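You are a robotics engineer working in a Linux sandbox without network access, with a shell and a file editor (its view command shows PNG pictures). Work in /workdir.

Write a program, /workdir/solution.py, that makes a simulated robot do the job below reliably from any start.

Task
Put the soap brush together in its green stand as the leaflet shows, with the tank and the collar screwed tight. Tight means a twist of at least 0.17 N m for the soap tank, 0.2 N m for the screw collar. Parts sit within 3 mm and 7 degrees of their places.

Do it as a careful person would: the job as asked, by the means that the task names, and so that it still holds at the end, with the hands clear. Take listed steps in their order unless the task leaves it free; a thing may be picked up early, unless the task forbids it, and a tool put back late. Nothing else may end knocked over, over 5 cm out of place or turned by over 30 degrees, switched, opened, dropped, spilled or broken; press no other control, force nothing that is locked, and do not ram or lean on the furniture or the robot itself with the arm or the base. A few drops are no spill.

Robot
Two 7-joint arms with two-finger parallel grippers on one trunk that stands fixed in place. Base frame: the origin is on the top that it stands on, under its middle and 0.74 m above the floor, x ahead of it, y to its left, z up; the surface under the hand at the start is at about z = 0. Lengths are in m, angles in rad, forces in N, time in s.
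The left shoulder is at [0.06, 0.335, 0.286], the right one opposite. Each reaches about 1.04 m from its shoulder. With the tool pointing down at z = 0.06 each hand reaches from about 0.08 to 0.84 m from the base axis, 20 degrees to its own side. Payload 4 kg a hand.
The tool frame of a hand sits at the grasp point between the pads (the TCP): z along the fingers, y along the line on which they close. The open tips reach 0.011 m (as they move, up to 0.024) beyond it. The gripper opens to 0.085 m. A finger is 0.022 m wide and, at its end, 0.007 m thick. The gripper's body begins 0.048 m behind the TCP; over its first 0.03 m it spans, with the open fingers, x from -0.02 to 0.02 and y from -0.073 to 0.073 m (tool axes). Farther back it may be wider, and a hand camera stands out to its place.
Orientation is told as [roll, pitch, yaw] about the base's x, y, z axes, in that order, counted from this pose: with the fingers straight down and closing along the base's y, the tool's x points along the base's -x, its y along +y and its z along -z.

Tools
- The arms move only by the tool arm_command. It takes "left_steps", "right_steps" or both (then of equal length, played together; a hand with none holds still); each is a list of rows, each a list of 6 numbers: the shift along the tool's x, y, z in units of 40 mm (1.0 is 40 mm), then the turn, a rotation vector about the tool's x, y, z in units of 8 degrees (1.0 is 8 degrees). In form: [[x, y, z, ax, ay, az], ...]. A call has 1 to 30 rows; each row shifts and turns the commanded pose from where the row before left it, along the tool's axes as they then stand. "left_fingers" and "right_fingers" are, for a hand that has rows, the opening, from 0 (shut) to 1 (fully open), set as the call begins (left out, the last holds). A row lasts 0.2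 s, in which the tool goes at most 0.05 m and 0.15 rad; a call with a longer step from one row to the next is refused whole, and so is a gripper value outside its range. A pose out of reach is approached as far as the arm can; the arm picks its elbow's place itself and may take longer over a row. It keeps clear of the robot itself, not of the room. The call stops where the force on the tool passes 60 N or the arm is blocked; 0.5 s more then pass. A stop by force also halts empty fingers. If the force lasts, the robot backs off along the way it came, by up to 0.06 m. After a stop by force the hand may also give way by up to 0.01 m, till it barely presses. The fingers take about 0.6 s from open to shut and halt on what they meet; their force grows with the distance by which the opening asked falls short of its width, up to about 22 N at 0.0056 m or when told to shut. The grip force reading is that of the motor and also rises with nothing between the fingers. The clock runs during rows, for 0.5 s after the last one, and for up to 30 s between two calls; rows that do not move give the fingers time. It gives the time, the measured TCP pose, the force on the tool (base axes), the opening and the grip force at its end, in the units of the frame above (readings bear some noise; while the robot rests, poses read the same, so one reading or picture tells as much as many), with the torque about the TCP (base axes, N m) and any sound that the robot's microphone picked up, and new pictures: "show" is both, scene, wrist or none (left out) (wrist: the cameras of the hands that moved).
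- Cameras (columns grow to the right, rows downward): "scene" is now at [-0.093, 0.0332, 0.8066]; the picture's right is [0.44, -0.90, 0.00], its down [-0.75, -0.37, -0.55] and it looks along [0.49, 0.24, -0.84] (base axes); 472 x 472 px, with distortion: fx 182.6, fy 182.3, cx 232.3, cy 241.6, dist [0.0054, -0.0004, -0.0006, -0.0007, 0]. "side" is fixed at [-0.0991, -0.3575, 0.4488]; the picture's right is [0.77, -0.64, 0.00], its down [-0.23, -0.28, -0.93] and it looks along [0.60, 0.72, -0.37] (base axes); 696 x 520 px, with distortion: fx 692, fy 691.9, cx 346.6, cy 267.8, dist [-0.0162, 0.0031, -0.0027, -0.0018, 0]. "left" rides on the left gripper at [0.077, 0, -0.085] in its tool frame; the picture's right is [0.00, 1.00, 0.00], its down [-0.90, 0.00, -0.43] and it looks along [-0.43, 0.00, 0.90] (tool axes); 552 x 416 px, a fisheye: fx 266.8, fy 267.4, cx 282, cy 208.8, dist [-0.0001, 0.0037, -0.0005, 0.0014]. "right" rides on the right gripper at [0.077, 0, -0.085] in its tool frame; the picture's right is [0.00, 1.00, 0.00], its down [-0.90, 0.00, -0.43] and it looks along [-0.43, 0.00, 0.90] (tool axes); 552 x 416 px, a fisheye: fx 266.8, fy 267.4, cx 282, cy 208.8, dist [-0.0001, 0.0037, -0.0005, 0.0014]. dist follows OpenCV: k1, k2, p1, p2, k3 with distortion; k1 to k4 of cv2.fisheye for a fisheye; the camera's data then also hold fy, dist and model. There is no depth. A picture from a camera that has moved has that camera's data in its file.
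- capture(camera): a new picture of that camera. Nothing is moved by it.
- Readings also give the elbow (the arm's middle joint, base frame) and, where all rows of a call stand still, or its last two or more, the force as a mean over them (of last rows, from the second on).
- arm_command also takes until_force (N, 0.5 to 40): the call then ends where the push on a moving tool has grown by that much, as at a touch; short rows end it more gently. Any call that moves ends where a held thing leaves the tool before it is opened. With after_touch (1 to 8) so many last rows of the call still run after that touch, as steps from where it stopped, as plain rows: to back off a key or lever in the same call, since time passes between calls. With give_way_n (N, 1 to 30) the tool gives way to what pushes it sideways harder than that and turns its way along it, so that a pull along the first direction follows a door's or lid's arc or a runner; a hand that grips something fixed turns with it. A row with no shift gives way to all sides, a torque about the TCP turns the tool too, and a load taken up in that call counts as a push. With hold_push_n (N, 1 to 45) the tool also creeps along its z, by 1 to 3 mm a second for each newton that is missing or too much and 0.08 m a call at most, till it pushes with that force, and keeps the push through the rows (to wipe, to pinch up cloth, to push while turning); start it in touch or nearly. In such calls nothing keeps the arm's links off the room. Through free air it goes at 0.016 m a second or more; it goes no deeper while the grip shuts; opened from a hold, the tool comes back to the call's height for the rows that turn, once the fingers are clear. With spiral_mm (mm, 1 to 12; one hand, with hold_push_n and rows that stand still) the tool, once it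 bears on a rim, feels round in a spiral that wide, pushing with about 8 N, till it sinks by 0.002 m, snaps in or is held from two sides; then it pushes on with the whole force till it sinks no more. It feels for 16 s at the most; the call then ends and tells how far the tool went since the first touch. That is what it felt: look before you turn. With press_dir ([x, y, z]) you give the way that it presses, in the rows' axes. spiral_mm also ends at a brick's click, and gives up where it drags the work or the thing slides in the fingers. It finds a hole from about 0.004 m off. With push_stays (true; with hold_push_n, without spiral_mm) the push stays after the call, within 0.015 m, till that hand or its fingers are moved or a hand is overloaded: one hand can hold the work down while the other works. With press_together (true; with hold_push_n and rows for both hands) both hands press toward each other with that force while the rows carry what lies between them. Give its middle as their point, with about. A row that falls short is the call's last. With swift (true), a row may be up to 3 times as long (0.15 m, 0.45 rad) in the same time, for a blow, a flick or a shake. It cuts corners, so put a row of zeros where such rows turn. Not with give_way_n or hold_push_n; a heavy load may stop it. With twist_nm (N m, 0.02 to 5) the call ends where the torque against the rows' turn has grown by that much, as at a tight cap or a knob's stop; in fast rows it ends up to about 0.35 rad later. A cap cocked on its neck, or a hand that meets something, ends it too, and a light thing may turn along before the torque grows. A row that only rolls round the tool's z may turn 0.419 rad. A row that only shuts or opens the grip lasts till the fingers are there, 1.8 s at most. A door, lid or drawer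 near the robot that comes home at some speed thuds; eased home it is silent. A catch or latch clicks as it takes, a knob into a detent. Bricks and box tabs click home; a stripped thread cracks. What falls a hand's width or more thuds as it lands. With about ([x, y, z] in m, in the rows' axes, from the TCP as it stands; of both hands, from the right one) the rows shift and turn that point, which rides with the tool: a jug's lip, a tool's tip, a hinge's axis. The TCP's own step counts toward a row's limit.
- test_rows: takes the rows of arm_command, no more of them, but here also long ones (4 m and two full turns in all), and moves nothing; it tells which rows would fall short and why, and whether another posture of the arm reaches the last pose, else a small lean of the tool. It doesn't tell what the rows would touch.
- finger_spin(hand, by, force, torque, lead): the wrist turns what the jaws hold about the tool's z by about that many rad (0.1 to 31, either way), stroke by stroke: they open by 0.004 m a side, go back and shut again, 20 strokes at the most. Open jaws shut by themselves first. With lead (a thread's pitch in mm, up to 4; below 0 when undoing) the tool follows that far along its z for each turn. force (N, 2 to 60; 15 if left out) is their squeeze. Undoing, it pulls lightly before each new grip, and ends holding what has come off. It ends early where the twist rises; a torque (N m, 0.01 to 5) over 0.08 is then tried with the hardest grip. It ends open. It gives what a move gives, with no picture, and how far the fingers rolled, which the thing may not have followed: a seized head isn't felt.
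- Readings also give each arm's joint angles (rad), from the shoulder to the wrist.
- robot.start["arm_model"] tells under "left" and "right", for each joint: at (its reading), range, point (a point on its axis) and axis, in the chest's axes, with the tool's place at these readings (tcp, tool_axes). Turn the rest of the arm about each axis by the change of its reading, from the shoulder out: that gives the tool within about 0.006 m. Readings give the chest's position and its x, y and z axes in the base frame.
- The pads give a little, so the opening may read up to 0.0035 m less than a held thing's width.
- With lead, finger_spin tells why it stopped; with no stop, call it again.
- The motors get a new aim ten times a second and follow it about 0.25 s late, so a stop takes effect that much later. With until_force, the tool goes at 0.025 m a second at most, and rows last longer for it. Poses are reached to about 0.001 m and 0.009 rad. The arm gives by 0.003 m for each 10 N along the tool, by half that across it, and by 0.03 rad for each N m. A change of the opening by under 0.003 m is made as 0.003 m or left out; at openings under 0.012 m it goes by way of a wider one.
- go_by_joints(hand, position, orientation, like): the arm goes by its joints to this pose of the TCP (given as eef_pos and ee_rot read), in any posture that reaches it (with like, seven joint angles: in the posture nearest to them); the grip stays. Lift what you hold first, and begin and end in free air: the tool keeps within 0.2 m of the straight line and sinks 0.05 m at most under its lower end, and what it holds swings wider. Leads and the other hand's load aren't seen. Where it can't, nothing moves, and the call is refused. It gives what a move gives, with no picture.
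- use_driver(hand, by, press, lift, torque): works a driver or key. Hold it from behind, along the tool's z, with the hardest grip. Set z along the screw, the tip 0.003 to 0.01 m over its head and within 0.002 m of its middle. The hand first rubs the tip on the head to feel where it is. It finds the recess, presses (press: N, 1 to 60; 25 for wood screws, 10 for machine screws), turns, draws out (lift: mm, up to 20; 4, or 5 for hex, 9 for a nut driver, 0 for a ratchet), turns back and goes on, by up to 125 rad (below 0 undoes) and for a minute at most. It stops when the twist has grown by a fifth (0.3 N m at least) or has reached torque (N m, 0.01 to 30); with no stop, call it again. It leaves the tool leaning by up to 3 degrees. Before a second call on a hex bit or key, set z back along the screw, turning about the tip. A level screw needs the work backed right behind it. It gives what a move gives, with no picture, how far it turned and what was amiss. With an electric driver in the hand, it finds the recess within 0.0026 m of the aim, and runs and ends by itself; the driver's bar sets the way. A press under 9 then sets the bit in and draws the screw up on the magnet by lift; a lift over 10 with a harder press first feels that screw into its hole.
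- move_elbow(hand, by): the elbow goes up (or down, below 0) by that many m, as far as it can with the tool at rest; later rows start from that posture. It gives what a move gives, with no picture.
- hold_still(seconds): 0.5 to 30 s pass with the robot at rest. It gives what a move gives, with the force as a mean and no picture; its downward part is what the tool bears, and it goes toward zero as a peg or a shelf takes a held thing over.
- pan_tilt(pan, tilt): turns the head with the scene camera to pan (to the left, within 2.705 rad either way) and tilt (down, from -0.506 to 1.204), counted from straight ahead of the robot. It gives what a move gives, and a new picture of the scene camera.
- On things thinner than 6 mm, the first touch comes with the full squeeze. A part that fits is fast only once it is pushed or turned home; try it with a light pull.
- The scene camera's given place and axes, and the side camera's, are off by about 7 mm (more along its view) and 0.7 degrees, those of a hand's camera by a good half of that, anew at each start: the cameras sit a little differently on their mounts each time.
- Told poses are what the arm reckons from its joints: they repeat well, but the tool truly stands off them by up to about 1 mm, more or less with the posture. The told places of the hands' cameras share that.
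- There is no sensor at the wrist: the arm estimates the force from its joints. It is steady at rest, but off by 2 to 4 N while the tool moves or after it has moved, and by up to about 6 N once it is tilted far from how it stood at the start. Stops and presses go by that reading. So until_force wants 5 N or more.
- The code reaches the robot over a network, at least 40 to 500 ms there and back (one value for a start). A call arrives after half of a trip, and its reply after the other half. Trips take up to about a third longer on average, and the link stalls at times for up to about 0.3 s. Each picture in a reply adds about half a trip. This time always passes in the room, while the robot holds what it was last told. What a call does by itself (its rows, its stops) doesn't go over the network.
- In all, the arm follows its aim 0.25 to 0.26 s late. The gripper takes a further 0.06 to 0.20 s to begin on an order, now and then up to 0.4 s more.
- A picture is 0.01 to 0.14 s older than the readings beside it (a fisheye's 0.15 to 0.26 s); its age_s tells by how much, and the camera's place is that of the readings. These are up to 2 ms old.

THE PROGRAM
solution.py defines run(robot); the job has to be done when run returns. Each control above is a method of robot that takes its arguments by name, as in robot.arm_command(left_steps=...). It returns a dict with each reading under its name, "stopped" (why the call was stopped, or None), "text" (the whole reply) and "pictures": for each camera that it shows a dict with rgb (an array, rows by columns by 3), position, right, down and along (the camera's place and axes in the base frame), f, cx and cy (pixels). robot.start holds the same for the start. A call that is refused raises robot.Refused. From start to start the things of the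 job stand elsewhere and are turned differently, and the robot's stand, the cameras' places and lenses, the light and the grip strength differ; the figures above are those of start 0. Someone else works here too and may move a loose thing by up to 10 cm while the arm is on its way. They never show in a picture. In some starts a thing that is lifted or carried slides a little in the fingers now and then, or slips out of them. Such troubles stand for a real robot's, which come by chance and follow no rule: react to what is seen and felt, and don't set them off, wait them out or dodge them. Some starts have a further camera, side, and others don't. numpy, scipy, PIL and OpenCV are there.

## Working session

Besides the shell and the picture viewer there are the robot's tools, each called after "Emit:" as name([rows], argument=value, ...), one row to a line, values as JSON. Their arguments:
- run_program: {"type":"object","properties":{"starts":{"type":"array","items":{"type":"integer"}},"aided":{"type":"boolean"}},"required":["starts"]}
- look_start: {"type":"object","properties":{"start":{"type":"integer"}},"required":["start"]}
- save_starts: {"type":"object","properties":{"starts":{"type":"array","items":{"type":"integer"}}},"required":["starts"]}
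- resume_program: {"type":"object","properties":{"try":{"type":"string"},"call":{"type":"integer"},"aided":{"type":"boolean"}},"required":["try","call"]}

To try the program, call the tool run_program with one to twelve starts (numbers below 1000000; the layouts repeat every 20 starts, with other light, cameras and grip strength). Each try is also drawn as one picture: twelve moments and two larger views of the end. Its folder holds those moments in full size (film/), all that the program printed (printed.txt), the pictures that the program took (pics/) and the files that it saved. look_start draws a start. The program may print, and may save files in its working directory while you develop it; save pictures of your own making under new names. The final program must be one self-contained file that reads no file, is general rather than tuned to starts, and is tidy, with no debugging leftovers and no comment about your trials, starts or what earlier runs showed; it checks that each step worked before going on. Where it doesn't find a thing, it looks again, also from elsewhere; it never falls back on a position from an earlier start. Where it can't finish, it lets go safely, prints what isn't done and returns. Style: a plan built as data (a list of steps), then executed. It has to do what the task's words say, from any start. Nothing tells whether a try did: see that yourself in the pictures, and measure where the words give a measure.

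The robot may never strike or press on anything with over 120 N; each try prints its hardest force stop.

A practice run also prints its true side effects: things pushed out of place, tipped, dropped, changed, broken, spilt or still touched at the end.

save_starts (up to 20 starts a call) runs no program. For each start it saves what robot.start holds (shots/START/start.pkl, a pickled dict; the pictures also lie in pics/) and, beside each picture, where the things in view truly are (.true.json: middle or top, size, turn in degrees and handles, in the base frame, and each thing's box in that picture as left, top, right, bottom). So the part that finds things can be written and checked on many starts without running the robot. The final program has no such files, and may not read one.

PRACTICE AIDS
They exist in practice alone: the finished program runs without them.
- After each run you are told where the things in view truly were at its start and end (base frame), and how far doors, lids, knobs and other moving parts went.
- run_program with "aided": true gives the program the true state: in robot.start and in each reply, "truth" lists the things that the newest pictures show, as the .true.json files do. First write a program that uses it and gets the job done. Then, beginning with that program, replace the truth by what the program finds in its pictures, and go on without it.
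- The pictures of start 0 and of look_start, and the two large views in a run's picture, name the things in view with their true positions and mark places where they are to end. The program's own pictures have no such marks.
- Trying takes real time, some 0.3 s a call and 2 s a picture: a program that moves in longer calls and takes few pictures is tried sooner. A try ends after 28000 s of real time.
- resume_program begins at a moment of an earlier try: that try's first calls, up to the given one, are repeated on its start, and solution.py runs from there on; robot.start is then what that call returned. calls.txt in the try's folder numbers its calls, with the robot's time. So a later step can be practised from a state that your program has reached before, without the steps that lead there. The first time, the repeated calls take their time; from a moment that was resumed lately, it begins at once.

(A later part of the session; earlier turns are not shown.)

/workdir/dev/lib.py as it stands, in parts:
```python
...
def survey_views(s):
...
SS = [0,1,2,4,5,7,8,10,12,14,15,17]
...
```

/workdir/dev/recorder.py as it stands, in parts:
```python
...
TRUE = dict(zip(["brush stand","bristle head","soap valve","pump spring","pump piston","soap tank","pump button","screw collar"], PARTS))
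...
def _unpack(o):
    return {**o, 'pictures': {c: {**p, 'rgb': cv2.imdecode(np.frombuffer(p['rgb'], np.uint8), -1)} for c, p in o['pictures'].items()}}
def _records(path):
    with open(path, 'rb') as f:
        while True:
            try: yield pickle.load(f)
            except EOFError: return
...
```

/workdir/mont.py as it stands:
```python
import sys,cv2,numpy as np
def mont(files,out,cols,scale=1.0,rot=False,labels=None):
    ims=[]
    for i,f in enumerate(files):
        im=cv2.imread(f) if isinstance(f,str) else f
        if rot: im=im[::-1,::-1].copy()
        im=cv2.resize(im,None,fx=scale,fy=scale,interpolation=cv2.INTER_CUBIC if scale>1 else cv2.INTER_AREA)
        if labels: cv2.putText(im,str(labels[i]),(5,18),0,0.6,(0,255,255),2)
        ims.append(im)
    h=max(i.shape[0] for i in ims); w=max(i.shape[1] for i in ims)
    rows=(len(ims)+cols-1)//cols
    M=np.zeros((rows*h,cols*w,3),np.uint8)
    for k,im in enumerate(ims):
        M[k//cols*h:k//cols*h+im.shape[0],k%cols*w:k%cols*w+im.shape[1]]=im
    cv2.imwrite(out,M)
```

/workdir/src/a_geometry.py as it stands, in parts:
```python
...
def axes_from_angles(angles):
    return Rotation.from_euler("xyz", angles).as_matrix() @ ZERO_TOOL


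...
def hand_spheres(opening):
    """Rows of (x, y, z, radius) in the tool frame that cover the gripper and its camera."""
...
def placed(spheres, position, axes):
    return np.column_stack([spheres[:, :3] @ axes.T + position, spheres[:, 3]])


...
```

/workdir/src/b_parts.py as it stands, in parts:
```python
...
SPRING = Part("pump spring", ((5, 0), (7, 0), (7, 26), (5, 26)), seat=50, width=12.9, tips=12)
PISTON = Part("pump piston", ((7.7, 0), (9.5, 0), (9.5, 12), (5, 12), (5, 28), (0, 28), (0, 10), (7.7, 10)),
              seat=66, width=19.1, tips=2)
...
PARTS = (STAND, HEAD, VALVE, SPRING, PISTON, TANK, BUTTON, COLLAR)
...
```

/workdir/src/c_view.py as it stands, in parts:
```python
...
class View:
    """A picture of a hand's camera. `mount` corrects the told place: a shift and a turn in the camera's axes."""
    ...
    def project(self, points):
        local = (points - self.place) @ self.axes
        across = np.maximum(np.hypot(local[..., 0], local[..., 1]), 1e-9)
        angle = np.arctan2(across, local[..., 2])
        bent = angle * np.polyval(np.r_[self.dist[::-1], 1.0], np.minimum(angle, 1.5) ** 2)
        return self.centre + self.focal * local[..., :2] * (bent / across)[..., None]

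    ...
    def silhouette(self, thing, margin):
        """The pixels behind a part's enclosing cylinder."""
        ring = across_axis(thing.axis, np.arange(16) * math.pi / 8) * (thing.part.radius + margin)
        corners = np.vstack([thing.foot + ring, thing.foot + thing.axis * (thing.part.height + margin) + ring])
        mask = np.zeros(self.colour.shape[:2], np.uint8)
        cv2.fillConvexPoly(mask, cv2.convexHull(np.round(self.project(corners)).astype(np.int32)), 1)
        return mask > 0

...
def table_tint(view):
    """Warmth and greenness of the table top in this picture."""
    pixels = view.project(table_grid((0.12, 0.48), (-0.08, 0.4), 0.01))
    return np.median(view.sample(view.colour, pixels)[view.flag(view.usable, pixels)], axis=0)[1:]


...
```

```bash
cd /workdir && awk '/holder grip soap tank/{f=1} /SCREWED soap/{f=0} f' runs/026_start3/log.txt | grep -v "fingers=0.7\|PIC" | awk '{ $3="";$4=""; print }' | sed 's/STOP in row/STOP/; s/(left hand)//; s/(right hand)//;s/ valve([^)]*)//;s/ spring([^)]*)//;s/ piston([^)]*)//' | grep -E "nm=|STROKE" | cut -c1-230
```

```text
153 t211   12 nm=0.25 363.2 136.8 86.7 r 0.002 0.0 -0.988 F -0.3 -1.2 0.8 Tz 0.03 w 0.0512 42.5 q3 0.103 STOP 4 : the torque grew by the amount asked head(364,137,25,36,0) tank(364,137,66,65,0)
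154 t218   30 nm=0.3 363.4 136.9 86.5 r 0.002 0.0 -1.41 F -1.1 -1.1 0.6 Tz 0.23 w 0.0512 42.5 q3 -0.007 head(364,137,25,35,0) tank(364,137,66,41,0)
155 t219   1 nm=0.3 363.4 136.9 86.5 r 0.001 0.0 -1.426 F -0.8 -1.4 1.8 Tz 0.25 w 0.0512 43.4 q3 -0.01 tank(364,137,66,40,0)
STROKE 0  
160 t227   12 nm=0.25 363.4 136.9 86.4 r 0.002 -0.002 -1.035 F -1.1 -0.4 -0.1 Tz 0.0 w 0.0515 42.9 q3 0.122 STOP 5 : the torque grew by the amount asked head(364,137,25,35,0) tank(364,137,66,25,0)
161 t235   30 nm=0.3 363.4 136.8 86.2 r 0.002 -0.001 -1.473 F -0.7 0.9 1.7 Tz 0.15 w 0.0515 43.0 q3 0.007 tank(364,137,65,-1,0)
162 t236   1 nm=0.3 363.5 136.8 86.2 r 0.002 -0.001 -1.487 F -0.3 1.1 1.6 Tz 0.14 w 0.0515 42.5 q3 0.003
STROKE 1  
166 t244   12 nm=0.25 363.8 136.6 86.8 r 0.002 -0.004 -1.674 F -0.9 1.2 3.6 Tz -0.07 w 0.0521 42.8 q3 -0.045 tank(364,137,65,-53,0)
STROKE 2  
170 t252   12 nm=0.25 363.8 136.8 86.5 r 0.002 -0.005 -1.67 F -1.2 0.5 3.8 Tz 0.0 w 0.0512 42.7 q3 -0.042 tank(364,137,65,-105,0)
STROKE 3  
174 t260   12 nm=0.25 363.5 136.8 85.4 r -0.002 -0.003 -1.668 F -1.5 -0.2 2.8 Tz 0.12 w 0.0515 42.3 q3 -0.054 tank(364,137,64,-156,0)
STROKE 4  
178 t269   12 nm=0.25 363.8 136.3 84.9 r 0.0 -0.005 -1.674 F -1.3 -1.6 4.0 Tz 0.05 w 0.0521 42.6 q3 -0.038 tank(364,137,64,153,0)
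STROKE 5  
183 t278   12 nm=0.25 363.7 136.8 84.8 r 0.0 -0.003 -1.674 F -0.4 1.0 4.2 Tz 0.12 w 0.0515 42.8 q3 -0.056 tank(364,137,63,101,0)
STROKE 6  
187 t287   12 nm=0.25 363.7 136.4 85.2 r 0.0 -0.005 -1.674 F -1.2 -0.9 5.6 Tz 0.11 w 0.0512 42.8 q3 -0.049 tank(364,137,63,50,0)
STROKE 7  
191 t296   12 nm=0.25 364.2 136.2 85.2 r -0.004 -0.003 -1.667 F -4.5 0.7 9.3 Tz 0.05 w 0.0521 43.1 q3 -0.033 tank(364,137,62,-2,0)
STROKE 8  
195 t303   12 nm=0.25 363.5 136.6 85.7 r -0.005 -0.003 -1.185 F -1.0 -0.3 0.4 Tz 0.11 w 0.0521 42.2 q3 0.122 STOP 7 : the torque grew by the amount asked tank(364,137,62,-25,0)
196 t310   30 nm=0.3 363.8 136.4 85.5 r -0.002 -0.002 -1.627 F -0.7 -1.0 1.9 Tz 0.09 w 0.0521 42.2 q3 0.009 tank(364,137,62,-50,0)
STROKE 9  
200 t317   12 nm=0.25 364.0 136.3 86.9 r 0.004 0.001 -1.67 F 0.5 -1.3 2.7 Tz 0.08 w 0.0515 42.7 q3 0.012 stand(364,136,11,129,0) tank(364,136,62,-102,0)
STROKE 10  
205 t325   12 nm=0.25 363.9 136.2 87.0 r 0.006 0.0 -1.105 F -0.8 -0.6 2.9 Tz 0.11 w 0.0512 42.7 q3 0.169 STOP 5 : the torque grew by the amount asked tank(364,136,61,-121,0)
206 t331   30 nm=0.3 364.2 136.2 86.8 r 0.002 -0.002 -1.534 F -1.2 -1.3 0.9 Tz 0.26 w 0.0512 42.6 q3 0.051 head(364,136,25,35,0) tank(364,136,61,-146,0)
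207 t332   1 nm=0.3 364.1 136.2 86.7 r 0.003 -0.002 -1.55 F -1.6 -1.2 0.8 Tz 0.22 w 0.0512 42.4 q3 0.047 head(364,136,25,34,0) tank(364,136,61,-147,0)
STROKE 11  
211 t340   12 nm=0.25 364.1 136.2 86.3 r 0.0 0.0 -1.666 F 0.4 -0.4 4.7 Tz 0.08 w 0.0512 42.4 q3 0.021 head(364,136,25,34,0) tank(364,136,61,162,0)
STROKE 12  
215 t348   12 nm=0.25 364.3 136.3 86.3 r 0.0 -0.002 -1.666 F -1.8 1.5 4.6 Tz 0.08 w 0.0521 42.6 q3 0.03 head(364,136,25,34,0) tank(364,136,60,110,0)
STROKE 13  
219 t356   12 nm=0.25 364.0 136.4 86.3 r 0.001 -0.004 -1.042 F -1.3 1.4 0.2 Tz 0.0 w 0.0521 42.0 q3 0.206 STOP 5 : the torque grew by the amount asked tank(364,136,60,94,0)
220 t360   30 nm=0.3 364.2 136.5 86.2 r 0.0 -0.004 -1.19 F -1.7 0.1 -0.2 Tz 0.14 w 0.0521 41.8 q3 0.166 STOP 12 : the torque grew by the amount asked stand(365,136,11,129,0) tank(364,136,60,86,0)
STROKE 14  
```

```bash
cd /workdir && cat >> dev/lib.py <<'E'
exec(open('/workdir/dev/recorder.py').read())
def records(run): return list(_records(f'/workdir/runs/{run}/replies.pkl'))
def rec_view(x, mount=None):
    h = x['args']['camera']; r = x['readings']; pic = _unpack(x['reply'])['pictures'][h]
    p, R = np.array(r[h + '_eef_pos']), axes_from_angles(r[h + '_ee_rot'])
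    v = View(pic, np.zeros(6) if mount is None else mount, placed(hand_spheres(r[h + '_width']), p, R))
    v.rgb = pic['rgb']; v.hand = h; v.tool = (p, R); v.tag = x['tag']; v.n = x['n']; v.truth = {TRUE[n]: t for n, t in x['truth'].items()}; v.width = r[h + '_width']
    return v
E
cat > /tmp/t.py <<'E'
exec(open('/workdir/dev/lib.py').read())
for run,H,T,rng in (('026_start7','left','right',[(196,219),(352,366)]),('026_start1','left','right',[(196,212)])):
    X=records(run)
    for a,b in rng:
      for x in X[a:b]:
        if x['name']=='capture': continue
        r=x['readings']
        print(x['n'],{k.split('_')[-1]:round(v,2) for k,v in x['args'].items() if isinstance(v,float)},'H',r[H+'_ee_rot'],r[H+'_torque'][2],'T',r[T+'_ee_rot'][2],r[T+'_torque'][2],'S' if x['reply']['stopped'] else '',[x['truth'][n]['yaw'] for n in ('bristle head','soap tank','screw collar')])
      print()
import glob
f=sorted(glob.glob('runs/026_start7/film/*')); print(f)
X=records('026_start7'); p=_unpack(X[0]['reply'])['pictures']
mont([cv2.resize(p['scene']['rgb'][:,:,::-1],None,fx=1.6,fy=1.6),cv2.imread(f[7])],'v/a.png',2)
E
python3 /tmp/t.py
```

```text
196 {} H [0.0, 1.187, 0.698] -0.38 T 1.154 0.02  [16.0, 175.0, -66.0]
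197 {'fingers': 0.0} H [0.0, 1.188, 0.698] -0.53 T 1.152 0.01  [16.0, 175.0, -66.0]
198 {'nm': 0.25} H [-0.002, 1.187, 0.696] -0.56 T 0.25 0.09  [16.0, 123.0, -66.0]
199 {'fingers': 0.75} H [-0.002, 1.188, 0.698] -0.57 T 0.25 0.07  [16.0, 123.0, -66.0]
201 {} H [-0.002, 1.188, 0.698] -0.57 T 1.147 -0.01  [16.0, 123.0, -66.0]
202 {'fingers': 0.0} H [-0.004, 1.189, 0.697] -0.69 T 1.148 0.11  [16.0, 123.0, -66.0]
203 {'nm': 0.25} H [-0.002, 1.187, 0.697] -0.65 T 0.248 0.03  [16.0, 71.0, -66.0]
204 {'fingers': 0.75} H [0.0, 1.187, 0.698] -0.61 T 0.248 0.0  [16.0, 71.0, -66.0]
205 {} H [-0.002, 1.189, 0.698] -0.59 T 1.154 0.03  [16.0, 71.0, -66.0]
206 {'fingers': 0.0} H [-0.004, 1.187, 0.696] -0.61 T 1.147 0.07  [16.0, 71.0, -66.0]
207 {'nm': 0.25} H [-0.002, 1.187, 0.696] -0.55 T 0.252 -0.03  [16.0, 20.0, -66.0]
208 {'fingers': 0.75} H [0.0, 1.187, 0.698] -0.51 T 0.252 -0.04  [16.0, 20.0, -66.0]
209 {} H [-0.002, 1.19, 0.7] -0.48 T 1.147 -0.11  [16.0, 20.0, -66.0]
210 {'fingers': 0.0} H [0.0, 1.187, 0.698] -0.68 T 1.148 -0.02  [16.0, 20.0, -66.0]
211 {'nm': 0.25} H [-0.004, 1.187, 0.695] -0.54 T 0.515 0.1 S [16.0, -16.0, -66.0]
212 {'nm': 0.3} H [0.0, 1.187, 0.686] -0.9 T 0.262 0.28  [15.0, -31.0, -66.0]
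213 {'fingers': 0.75} H [-0.002, 1.189, 0.695] -0.65 T 0.251 -0.01  [16.0, -30.0, -66.0]
214 {} H [-0.002, 1.187, 0.693] -0.66 T 1.15 0.0  [16.0, -30.0, -66.0]
215 {'fingers': 0.0} H [-0.002, 1.187, 0.693] -0.57 T 1.149 -0.01  [16.0, -30.0, -66.0]
216 {'nm': 0.25} H [-0.001, 1.187, 0.691] -0.15 T 1.113 -0.25 S [15.0, -32.0, -66.0]
217 {'nm': 0.3} H [-0.004, 1.187, 0.674] -0.52 T 1.061 0.03 S [15.0, -35.0, -66.0]
218 {'fingers': 0.75} H [-0.004, 1.187, 0.672] -0.54 T 1.061 0.05  [14.0, -36.0, -66.0]

352 {'fingers': 0.65} H [-0.002, 1.187, 0.696] -0.42 T 0.248 0.09  [14.0, -36.0, -25.0]
353 {} H [-0.001, 1.187, 0.695] -0.45 T 1.148 0.09  [14.0, -36.0, -25.0]
354 {'fingers': 0.0} H [-0.003, 1.187, 0.695] -0.44 T 1.147 0.08  [14.0, -36.0, -25.0]
355 {'nm': 0.25} H [-0.006, 1.187, 0.693] -0.47 T 0.251 0.02  [14.0, -36.0, -76.0]
356 {'fingers': 0.65} H [-0.002, 1.187, 0.694] -0.42 T 0.251 0.05  [14.0, -36.0, -76.0]
357 {} H [-0.003, 1.187, 0.694] -0.43 T 1.15 0.06  [14.0, -36.0, -76.0]
358 {'fingers': 0.0} H [-0.003, 1.187, 0.694] -0.44 T 1.148 0.05  [14.0, -36.0, -76.0]
359 {'nm': 0.25} H [-0.003, 1.187, 0.691] -0.55 T 0.25 0.15  [13.0, -37.0, -127.0]
360 {'fingers': 0.65} H [-0.002, 1.187, 0.695] -0.4 T 0.248 0.1  [14.0, -36.0, -127.0]
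361 {} H [-0.003, 1.187, 0.695] -0.41 T 1.152 0.03  [14.0, -36.0, -127.0]
362 {'fingers': 0.0} H [-0.003, 1.187, 0.695] -0.49 T 1.148 0.05  [14.0, -36.0, -127.0]
363 {'nm': 0.25} H [-0.003, 1.185, 0.689] -0.53 T 1.035 -0.24 S [13.0, -37.0, -134.0]
364 {'nm': 0.3} H [-0.007, 1.185, 0.677] -0.51 T 1.011 -0.05 S [13.0, -38.0, -135.0]
365 {'fingers': 0.65} H [-0.007, 1.185, 0.674] -0.6 T 1.011 0.03  [12.0, -38.0, -135.0]

196 {'fingers': 0.0} H [0.002, 1.185, -2.265] -0.22 T -1.817 0.0  [123.0, -123.0, -70.0]
197 {'nm': 0.25} H [0.005, 1.185, -2.264] -0.2 T -2.723 -0.01  [122.0, -175.0, -70.0]
198 {'fingers': 0.75} H [0.0, 1.183, -2.267] -0.17 T -2.719 0.08  [123.0, -175.0, -70.0]
199 {} H [0.002, 1.183, -2.266] -0.19 T -1.812 -0.04  [123.0, -175.0, -70.0]
200 {'fingers': 0.0} H [-0.002, 1.183, -2.269] -0.18 T -1.815 -0.05  [123.0, -175.0, -70.0]
201 {'nm': 0.25} H [0.009, 1.185, -2.26] -0.21 T -2.716 -0.06  [123.0, 134.0, -70.0]
202 {'fingers': 0.75} H [0.002, 1.183, -2.267] -0.2 T -2.716 -0.07  [123.0, 134.0, -70.0]
203 {} H [0.002, 1.183, -2.266] -0.17 T -1.813 0.09  [123.0, 134.0, -70.0]
204 {'fingers': 0.0} H [0.002, 1.185, -2.265] -0.19 T -1.817 0.07  [123.0, 134.0, -70.0]
205 {'nm': 0.25} H [0.005, 1.183, -2.264] -0.03 T -2.686 -0.15 S [123.0, 84.0, -70.0]
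206 {'fingers': 0.75} H [0.004, 1.183, -2.271] -0.24 T -2.677 0.05  [122.0, 83.0, -70.0]
207 {} H [0.004, 1.183, -2.271] -0.24 T -1.812 -0.03  [122.0, 84.0, -70.0]
208 {'fingers': 0.0} H [0.002, 1.183, -2.274] -0.19 T -1.814 -0.03  [122.0, 84.0, -70.0]
209 {'nm': 0.25} H [0.0, 1.185, -2.276] -0.04 T -1.899 -0.23 S [122.0, 82.0, -70.0]
210 {'nm': 0.3} H [0.0, 1.187, -2.294] -0.28 T -1.925 0.1 S [121.0, 81.0, -70.0]
211 {'fingers': 0.75} H [0.002, 1.187, -2.292] -0.26 T -1.925 0.05  [121.0, 81.0, -70.0]

['runs/026_start7/film/00_0s.png', 'runs/026_start7/film/01_23s.png', 'runs/026_start7/film/02_60s.png', 'runs/026_start7/film/03_85s.png', 'runs/026_start7/film/04_126s.png', 'runs/026_start7/film/05_159s.png', 'runs/026_start7/film/06_227s.png', 'runs/026_start7/film/07_285s.png', 'runs/026_start7/film/08_398s.png', 'runs/026_start7/film/09_495s.png', 'runs/026_start7/film/10_649s.png', 'runs/026_start7/film/11_712s.png']
```

View /workdir/v/a.png

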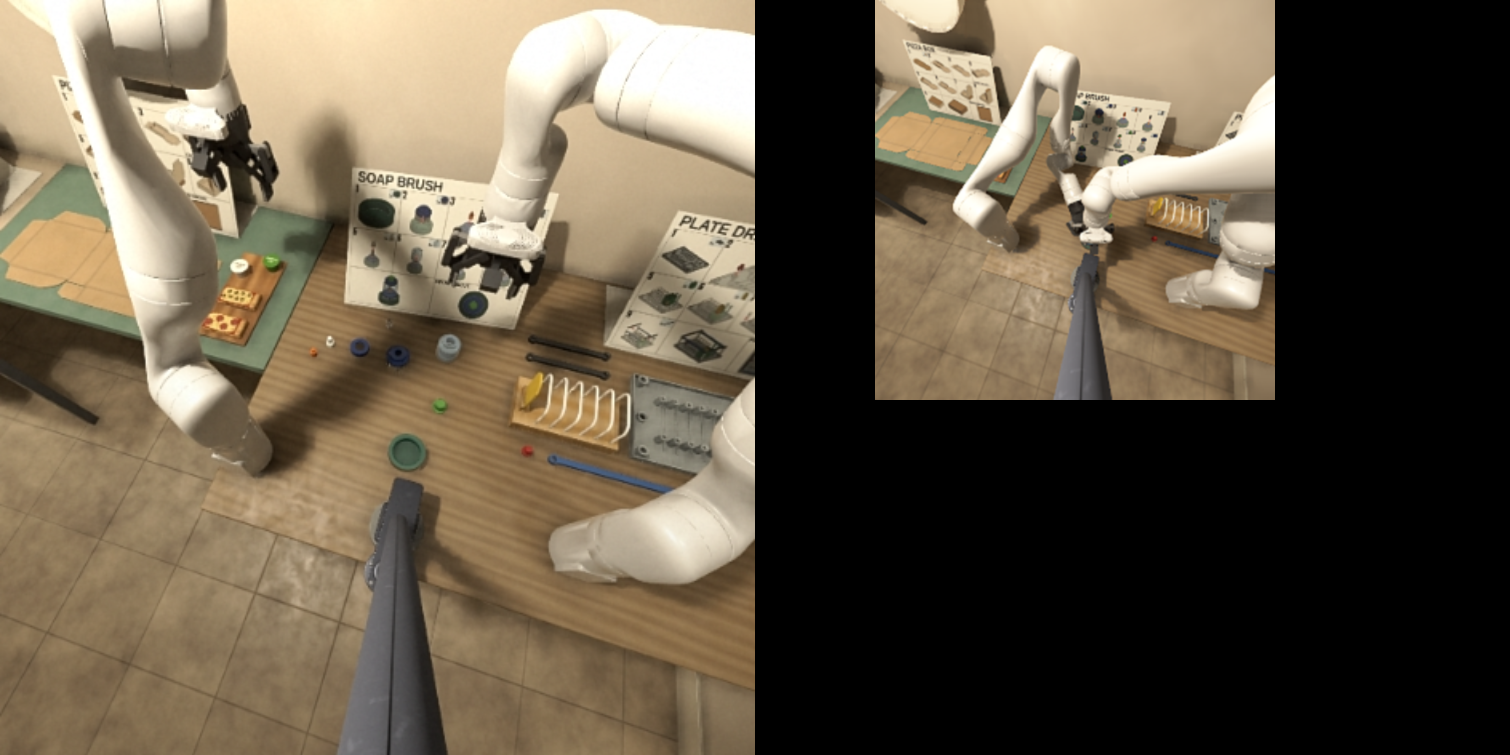

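```bash
cd /workdir && cat > /tmp/t.py <<'E'
exec(open('/workdir/dev/lib.py').read())
out={p:[] for p in PARTS}; crops={p:[] for p in PARTS}
for s in SS:
    V,T=survey_views(s)
    for v in V:
        tint=table_tint(v)
        for p,t in T.items():
            m=v.silhouette(t,-0.25*p.radius); o=v.silhouette(t,0.016)&~v.silhouette(t,0.008)
            if m.sum()<10 or not v.usable[m|o].all() or o[0].any() or o[-1].any(): continue
            c=v.colour[m].mean(0); b=np.median(v.colour[o],0)
            out[p].append([s,*(c-b),v.colour[m][:,0].std(),c[1]-tint[0],c[2]-tint[1]])
            if p in (SPRING,PISTON) and s in (1,5,8,12,17) :
                u=v.project(t.middle).astype(int); crops[p].append(cv2.getRectSubPix(v.rgb[:,:,::-1].copy(),(36,36),tuple(map(float,u))))
for p in PARTS:
    a=np.array(out[p]); print(p.name,len(a))
    print('  single 5/50/95', *[np.round(np.percentile(a[:,k],[5,50,95]),2) for k in range(1,7)])
    med=np.array([np.median(a[a[:,0]==s],0) for s in SS if (a[:,0]==s).any()])
    print('  median min/max', *[np.round([med[:,k].min(),med[:,k].max()],2) for k in range(1,7)], 'views min',min((a[:,0]==s).sum() for s in SS))
mont(crops[SPRING][:28]+crops[PISTON][:28],'v/a.png',14,3.0)
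E
python3 /tmp/t.py
```

```text
stand 70
  single 5/50/95 [-0.97 -0.47  0.02] [-0.64 -0.49 -0.33] [0.03 0.15 0.22] [0.15 0.32 0.46] [-0.63 -0.49 -0.38] [0.02 0.15 0.22]
  median min/max [-0.72 -0.02] [-0.63 -0.38] [0.11 0.2 ] [0.27 0.39] [-0.6 -0.4] [0.11 0.21] views min 5
bristle head 68
  single 5/50/95 [-0.87 -0.43 -0.1 ] [-1.11 -0.82 -0.46] [-0.17 -0.14 -0.09] [0.17 0.31 0.4 ] [-1.12 -0.84 -0.56] [-0.17 -0.14 -0.09]
  median min/max [-0.77 -0.23] [-0.94 -0.62] [-0.15 -0.12] [0.24 0.38] [-0.94 -0.68] [-0.15 -0.11] views min 5
soap valve 81
  single 5/50/95 [-0.63 -0.27 -0.1 ] [0.2  0.5  0.75] [-0.01  0.    0.03] [0.1  0.28 0.44] [0.21 0.5  0.77] [-0.02  0.    0.03]
  median min/max [-0.57 -0.13] [0.36 0.7 ] [-0.01  0.02] [0.13 0.43] [0.38 0.71] [-0.01  0.01] views min 5
pump spring 81
  single 5/50/95 [-0.25 -0.06  0.16] [-0.26 -0.16 -0.07] [-0.03 -0.02 -0.  ] [0.11 0.18 0.29] [-0.25 -0.14 -0.01] [-0.03 -0.02  0.  ]
  median min/max [-0.14  0.05] [-0.21 -0.11] [-0.03 -0.01] [0.12 0.26] [-0.19 -0.05] [-0.03 -0.  ] views min 5
pump piston 85
  single 5/50/95 [-0.04  0.17  0.41] [-0.31 -0.18 -0.09] [-0.03 -0.01 -0.  ] [0.17 0.25 0.34] [-0.32 -0.17 -0.06] [-0.03 -0.01  0.  ]
  median min/max [0.07 0.32] [-0.27 -0.14] [-0.02 -0.01] [0.21 0.33] [-0.22 -0.06] [-0.02 -0.  ] views min 6
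soap tank 78
  single 5/50/95 [-0.21  0.03  0.33] [-0.57 -0.47 -0.38] [-0.04 -0.02 -0.01] [0.12 0.18 0.24] [-0.55 -0.46 -0.41] [-0.03 -0.02 -0.01]
  median min/max [-0.15  0.32] [-0.52 -0.42] [-0.04 -0.02] [0.14 0.22] [-0.49 -0.43] [-0.03 -0.02] views min 5
pump button 78
  single 5/50/95 [-0.58 -0.26 -0.09] [-0.14 -0.08 -0.  ] [0.27 0.37 0.44] [0.13 0.27 0.42] [-0.14 -0.07  0.03] [0.27 0.37 0.44]
  median min/max [-0.71 -0.16] [-0.09 -0.  ] [0.31 0.42] [0.15 0.39] [-0.11  0.03] [0.32 0.43] views min 5
screw collar 77
  single 5/50/95 [-0.76 -0.41 -0.19] [-0.91 -0.65 -0.4 ] [-0.16 -0.12 -0.08] [0.1  0.33 0.48] [-0.85 -0.64 -0.47] [-0.15 -0.12 -0.08]
  median min/max [-0.62 -0.3 ] [-0.81 -0.55] [-0.15 -0.1 ] [0.23 0.4 ] [-0.78 -0.56] [-0.14 -0.1 ] views min 5
```

View /workdir/v/a.png

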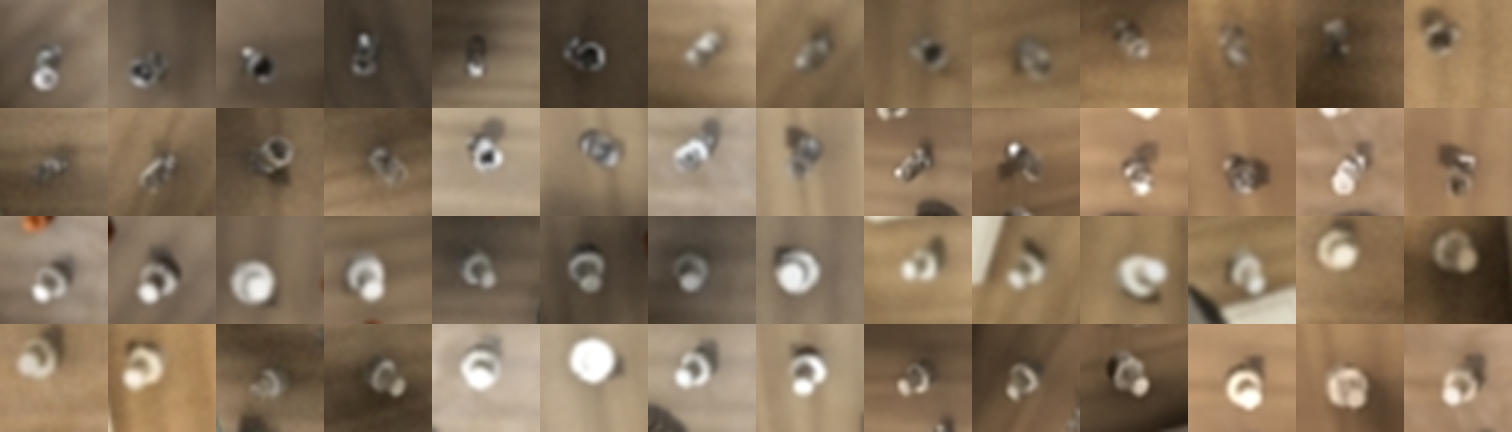

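```bash
cd /workdir && wc -l src/*.py dev/*.py && cat src/a_geometry.py src/b_parts.py
```

```text
  158 src/a_geometry.py
   73 src/b_parts.py
  114 src/c_view.py
  169 src/e_motion.py
   53 src/f_plans.py
   85 dev/base.py
   14 dev/e1.py
   18 dev/e10.py
   35 dev/e11.py
   36 dev/e12.py
    7 dev/e13.py
   11 dev/e14.py
    8 dev/e15.py
   39 dev/e16.py
   18 dev/e17.py
   14 dev/e2.py
   28 dev/e3.py
   31 dev/e4.py
   26 dev/e5.py
   32 dev/e6.py
   10 dev/e7.py
    9 dev/e8.py
   13 dev/e9.py
    7 dev/hops.py
  166 dev/job_aided.py
   30 dev/kin.py
   32 dev/lib.py
   56 dev/recorder.py
   29 dev/survey.py
   25 dev/x1.py
 1346 total
import math
from dataclasses import dataclass

import cv2
import numpy as np
from scipy import ndimage
from scipy.optimize import least_squares
from scipy.spatial.transform import Rotation

MM = 0.001
UP = np.array([0.0, 0.0, 1.0])
HANDS = ("left", "right")


class Trouble(Exception):
    """A step cannot be carried out as things stand."""


# ---------------------------------------------------------------- geometry

ZERO_TOOL = np.diag([-1.0, 1.0, -1.0])
FULL_OPENING = 0.085


def axes_from_angles(angles):
    return Rotation.from_euler("xyz", angles).as_matrix() @ ZERO_TOOL


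def angles_from_axes(axes):
    return Rotation.from_matrix(axes @ ZERO_TOOL).as_euler("xyz")


def level(heading):
    return np.array([math.cos(heading), math.sin(heading), 0.0])


def tool_axes(heading, tilt=0.0):
    """Fingers down with the camera toward `heading`; `tilt` swings the fingers up toward that side."""
    x = math.cos(tilt) * level(heading) + math.sin(tilt) * UP
    z = math.sin(tilt) * level(heading) - math.cos(tilt) * UP
    return np.column_stack([x, np.cross(z, x), z])


def at(xy, z):
    return np.array([xy[0], xy[1], z], float)


def wrap(angle):
    return (angle + math.pi) % (2 * math.pi) - math.pi


def unit(vectors):
    return vectors / np.maximum(np.linalg.norm(vectors, axis=-1, keepdims=True), 1e-12)


def across_axis(axis, angles):
    """Unit vectors all round an axis."""
    first = unit(np.cross(axis, [1.0, 0.0, 0.0] if abs(axis[0]) < 0.8 else [0.0, 1.0, 0.0]))
    return np.outer(np.cos(angles), first) + np.outer(np.sin(angles), np.cross(axis, first))


def tip_reach(opening):
    """How far the fingertips stand beyond the TCP; they move on an arc as they close."""
    return math.sqrt(0.0575 ** 2 - (opening / 2 - 0.0057) ** 2) - 0.033


class Kinematics:
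    """Forward and inverse kinematics of one arm, from the robot's own model."""

    def __init__(self, start, hand):
        model = start["arm_model"][hand]
        chest, origin = np.array(start["chest axes"], float).T, np.array(start["chest position"], float)
        self.zero, self.limits = np.array(model["at"]), np.array(model["range"])
        self.points = np.array(model["point"]) @ chest.T + origin
        self.axes = np.array(model["axis"]) @ chest.T
        self.axes /= np.linalg.norm(self.axes, axis=1)[:, None]
        self.cross = [np.cross(np.eye(3), axis) for axis in self.axes]
        self.tcp = chest @ np.array(model["tcp"]) + origin
        self.tool = Rotation.from_matrix(chest @ np.array(model["tool_axes"]).T).as_matrix()
        tcp, _, joints, _ = self.forward(np.zeros(7))
        self.shoulder = joints[1]
        self.upper, self.fore, self.hand = np.diff([joints[1, 2], joints[3, 2], joints[5, 2], tcp[2]])

    def forward(self, q):
        """TCP, tool axes, and a point and the axis of every joint."""
        turn, shift = np.eye(3), np.zeros(3)
        joints, axes = np.zeros((7, 3)), np.zeros((7, 3))
        for i, (angle, k) in enumerate(zip(q - self.zero, self.cross)):
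            joints[i], axes[i] = turn @ self.points[i] + shift, turn @ self.axes[i]
            turn = turn @ (np.eye(3) + math.sin(angle) * k + (1 - math.cos(angle)) * k @ k)
            shift = joints[i] - turn @ self.points[i]
        return turn @ self.tcp + shift, turn @ self.tool, joints, axes

    def margin(self, q):
        return min((q - self.limits[:, 0]).min(), (self.limits[:, 1] - q).min())

    def refine(self, position, axes, q):
        """The posture next to q, with the same elbow roll, that gives the pose; None if there is none."""
        q, free = np.array(q, float), [0, 1, 3, 4, 5, 6]
        for _ in range(12):
            tcp, tool, joints, directions = self.forward(q)
            error = np.r_[position - tcp, 0.15 * np.cross(tool.T, axes.T).sum(axis=0)]
            if np.linalg.norm(error) < 2e-4:
                return q
            jacobian = np.vstack([np.cross(directions, tcp - joints).T, 0.3 * directions.T])[:, free]
            step = jacobian.T @ np.linalg.solve(jacobian @ jacobian.T + 2e-5 * np.eye(6), error)
            q[free] += step * min(1.0, 0.4 / np.abs(step).max())
        return None

    def postures(self, position, axes):
        """Elbow-up postures for a pose, the one with the least wrist roll first."""
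        wrist = position - self.hand * axes[:, 2] - self.shoulder
        bend = (wrist @ wrist - self.upper ** 2 - self.fore ** 2) / (2 * self.upper * self.fore)
        if abs(bend) >= 1:
            return []
        q = np.zeros(7)
        q[0] = math.atan2(wrist[1], wrist[0]) * np.sign(self.axes[0, 2])
        q[3] = math.acos(bend)
        q[1] = math.atan2(math.hypot(*wrist[:2]), wrist[2]) - math.atan2(
            self.fore * math.sin(q[3]), self.upper + self.fore * bend)
        _, tool, _, directions = self.forward(q)
        m = tool.T @ axes
        signs = np.sign([directions[4] @ tool[:, 2], directions[5] @ tool[:, 1], directions[6] @ tool[:, 2]])
        roll, pitch = math.atan2(m[1, 2], m[0, 2]), math.acos(np.clip(m[2, 2], -1, 1))
        spin = math.atan2(m[2, 1], -m[2, 0])
        found = []
        for wrist_angles in ([roll, pitch, spin], [roll + math.pi, -pitch, spin + math.pi]):
            q[4:] = wrap(signs * wrist_angles)
            solved = self.refine(position, axes, q) if self.margin(q) > -0.05 else None
            if solved is not None and self.margin(solved) > 0.03:
                found.append(solved)
        return sorted(found, key=lambda posture: abs(posture[4]))


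def hand_spheres(opening):
    """Rows of (x, y, z, radius) in the tool frame that cover the gripper and its camera."""
    tip, pad = tip_reach(opening), opening / 2 + 0.004
    half = [(x, pad, tip - back, 0.007) for back in (0.005, 0.016) for x in (-0.005, 0.005)]
    half += [(0, pad + 0.006, tip - 0.034, 0.014), (0, 0.7 * pad + 0.02, -0.042, 0.018),
             (0, 0.044 + 0.12 * opening, -0.065, 0.021), (0, 0.015, -0.07, 0.024), (0, 0.018, -0.098, 0.038)]
    middle = [(0, 0, -0.135, 0.046), (0.077, 0, -0.098, 0.026), (0.055, 0, -0.125, 0.028)]
    return np.array(half + [(x, -y, z, r) for x, y, z, r in half] + middle)


def link_spheres(joints, tcp):
    """Spheres over the forearm and the wrist, down to the gripper's flange."""
    elbow, wrist = joints[3], joints[5]
    fore = [(*(elbow + (wrist - elbow) * t), 0.062) for t in np.linspace(0, 1, 7)]
    return np.array(fore + [(*(wrist + (tcp - wrist) * t), 0.052) for t in (0.15, 0.3, 0.43)])


def placed(spheres, position, axes):
    return np.column_stack([spheres[:, :3] @ axes.T + position, spheres[:, 3]])


def gap_between(first, second):
    apart = np.linalg.norm(first[:, None, :3] - second[None, :, :3], axis=2)
    return (apart - first[:, None, 3] - second[None, :, 3]).min()


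# ---------------------------------------------------------------- the parts

@dataclass(frozen=True, eq=False)
class Part:
    """A turned shape. Its sizes are in mm; heights count from its own foot, `seat` from the table."""

    name: str
    outline: tuple          # half cross-section as (radius, height) corners
    seat: float             # height of its foot in the finished brush
    width: float = 0.0      # between the pads when it is held
    tips: float = 0.0       # height of the fingertips when it is held
    thread: float = 0.0     # how far it sinks while it is screwed home
    tight: float = 0.0      # the twist that it needs, N m
    soft: bool = False

    @property
    def radius(self):
        return max(r for r, _ in self.outline) * MM

    @property
    def height(self):
        return max(z for _, z in self.outline) * MM


STAND = Part("stand", ((0, 0), (38, 0), (38, 22), (30, 22), (28, 20), (28, 6), (0, 6)), seat=0)
HEAD = Part("bristle head", ((0, 0), (24, 0), (24, 20), (27, 20), (27, 29), (17.5, 29), (17.5, 38), (8, 38),
                             (8, 28), (0, 28)), seat=6, width=53.4, tips=21)
VALVE = Part("soap valve", ((0, 0), (7.3, 0), (7.3, 16), (4, 16), (4, 25), (0, 25)), seat=34, width=13.9, tips=11)
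SPRING = Part("pump spring", ((5, 0), (7, 0), (7, 26), (5, 26)), seat=50, width=12.9, tips=12)
PISTON = Part("pump piston", ((7.7, 0), (9.5, 0), (9.5, 12), (5, 12), (5, 28), (0, 28), (0, 10), (7.7, 10)),
              seat=66, width=19.1, tips=2)
TANK = Part("soap tank", ((18, 0), (26, 0), (26, 41), (16.5, 41), (16.5, 52), (11, 52), (11, 38), (18, 38)),
            seat=34, width=51.6, tips=20, thread=6, tight=0.17)
BUTTON = Part("pump button", ((0, 0), (16.5, 0), (16.5, 3), (11, 3), (11, 20), (0, 20)),
              seat=86, width=22, tips=7, soft=True)
COLLAR = Part("screw collar", ((17, 0), (22, 0), (22, 14), (12, 14), (12, 11), (17, 11)),
              seat=78, width=43.5, tips=3, thread=6, tight=0.2)
PARTS = (STAND, HEAD, VALVE, SPRING, PISTON, TANK, BUTTON, COLLAR)
PITCH = 3 * MM


@dataclass
class Thing:
    """A part where it is: the middle of its foot, and its axis from foot to top."""

    part: Part
    foot: np.ndarray
    axis: np.ndarray

    @property
    def middle(self):
        return self.foot + self.axis * self.part.height / 2

    def distance(self, points):
        """From each point to the cylinder that encloses the part."""
        offset = points - self.middle
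        along = offset @ self.axis
        across = np.linalg.norm(offset - along[:, None] * self.axis, axis=1)
        gaps = np.stack([across - self.part.radius, np.abs(along) - self.part.height / 2])
        return np.linalg.norm(np.maximum(gaps, 0), axis=0) + np.minimum(gaps.max(axis=0), 0)

    def spheres(self):
        """Rows of (x, y, z, radius) that fill the enclosing cylinder."""
        size = min(self.part.radius, self.part.height / 2, 0.012)
        ring = (self.part.radius - size) * across_axis(self.axis, np.arange(8) * math.pi / 4)
        centres = np.vstack([self.foot + self.axis * z + ring for z in (size, self.part.height - size)])
        return np.column_stack([centres, np.full(len(centres), 1.2 * size)])


def standing(part, xy, z=0.0):
    return Thing(part, at(xy, z), UP)
```

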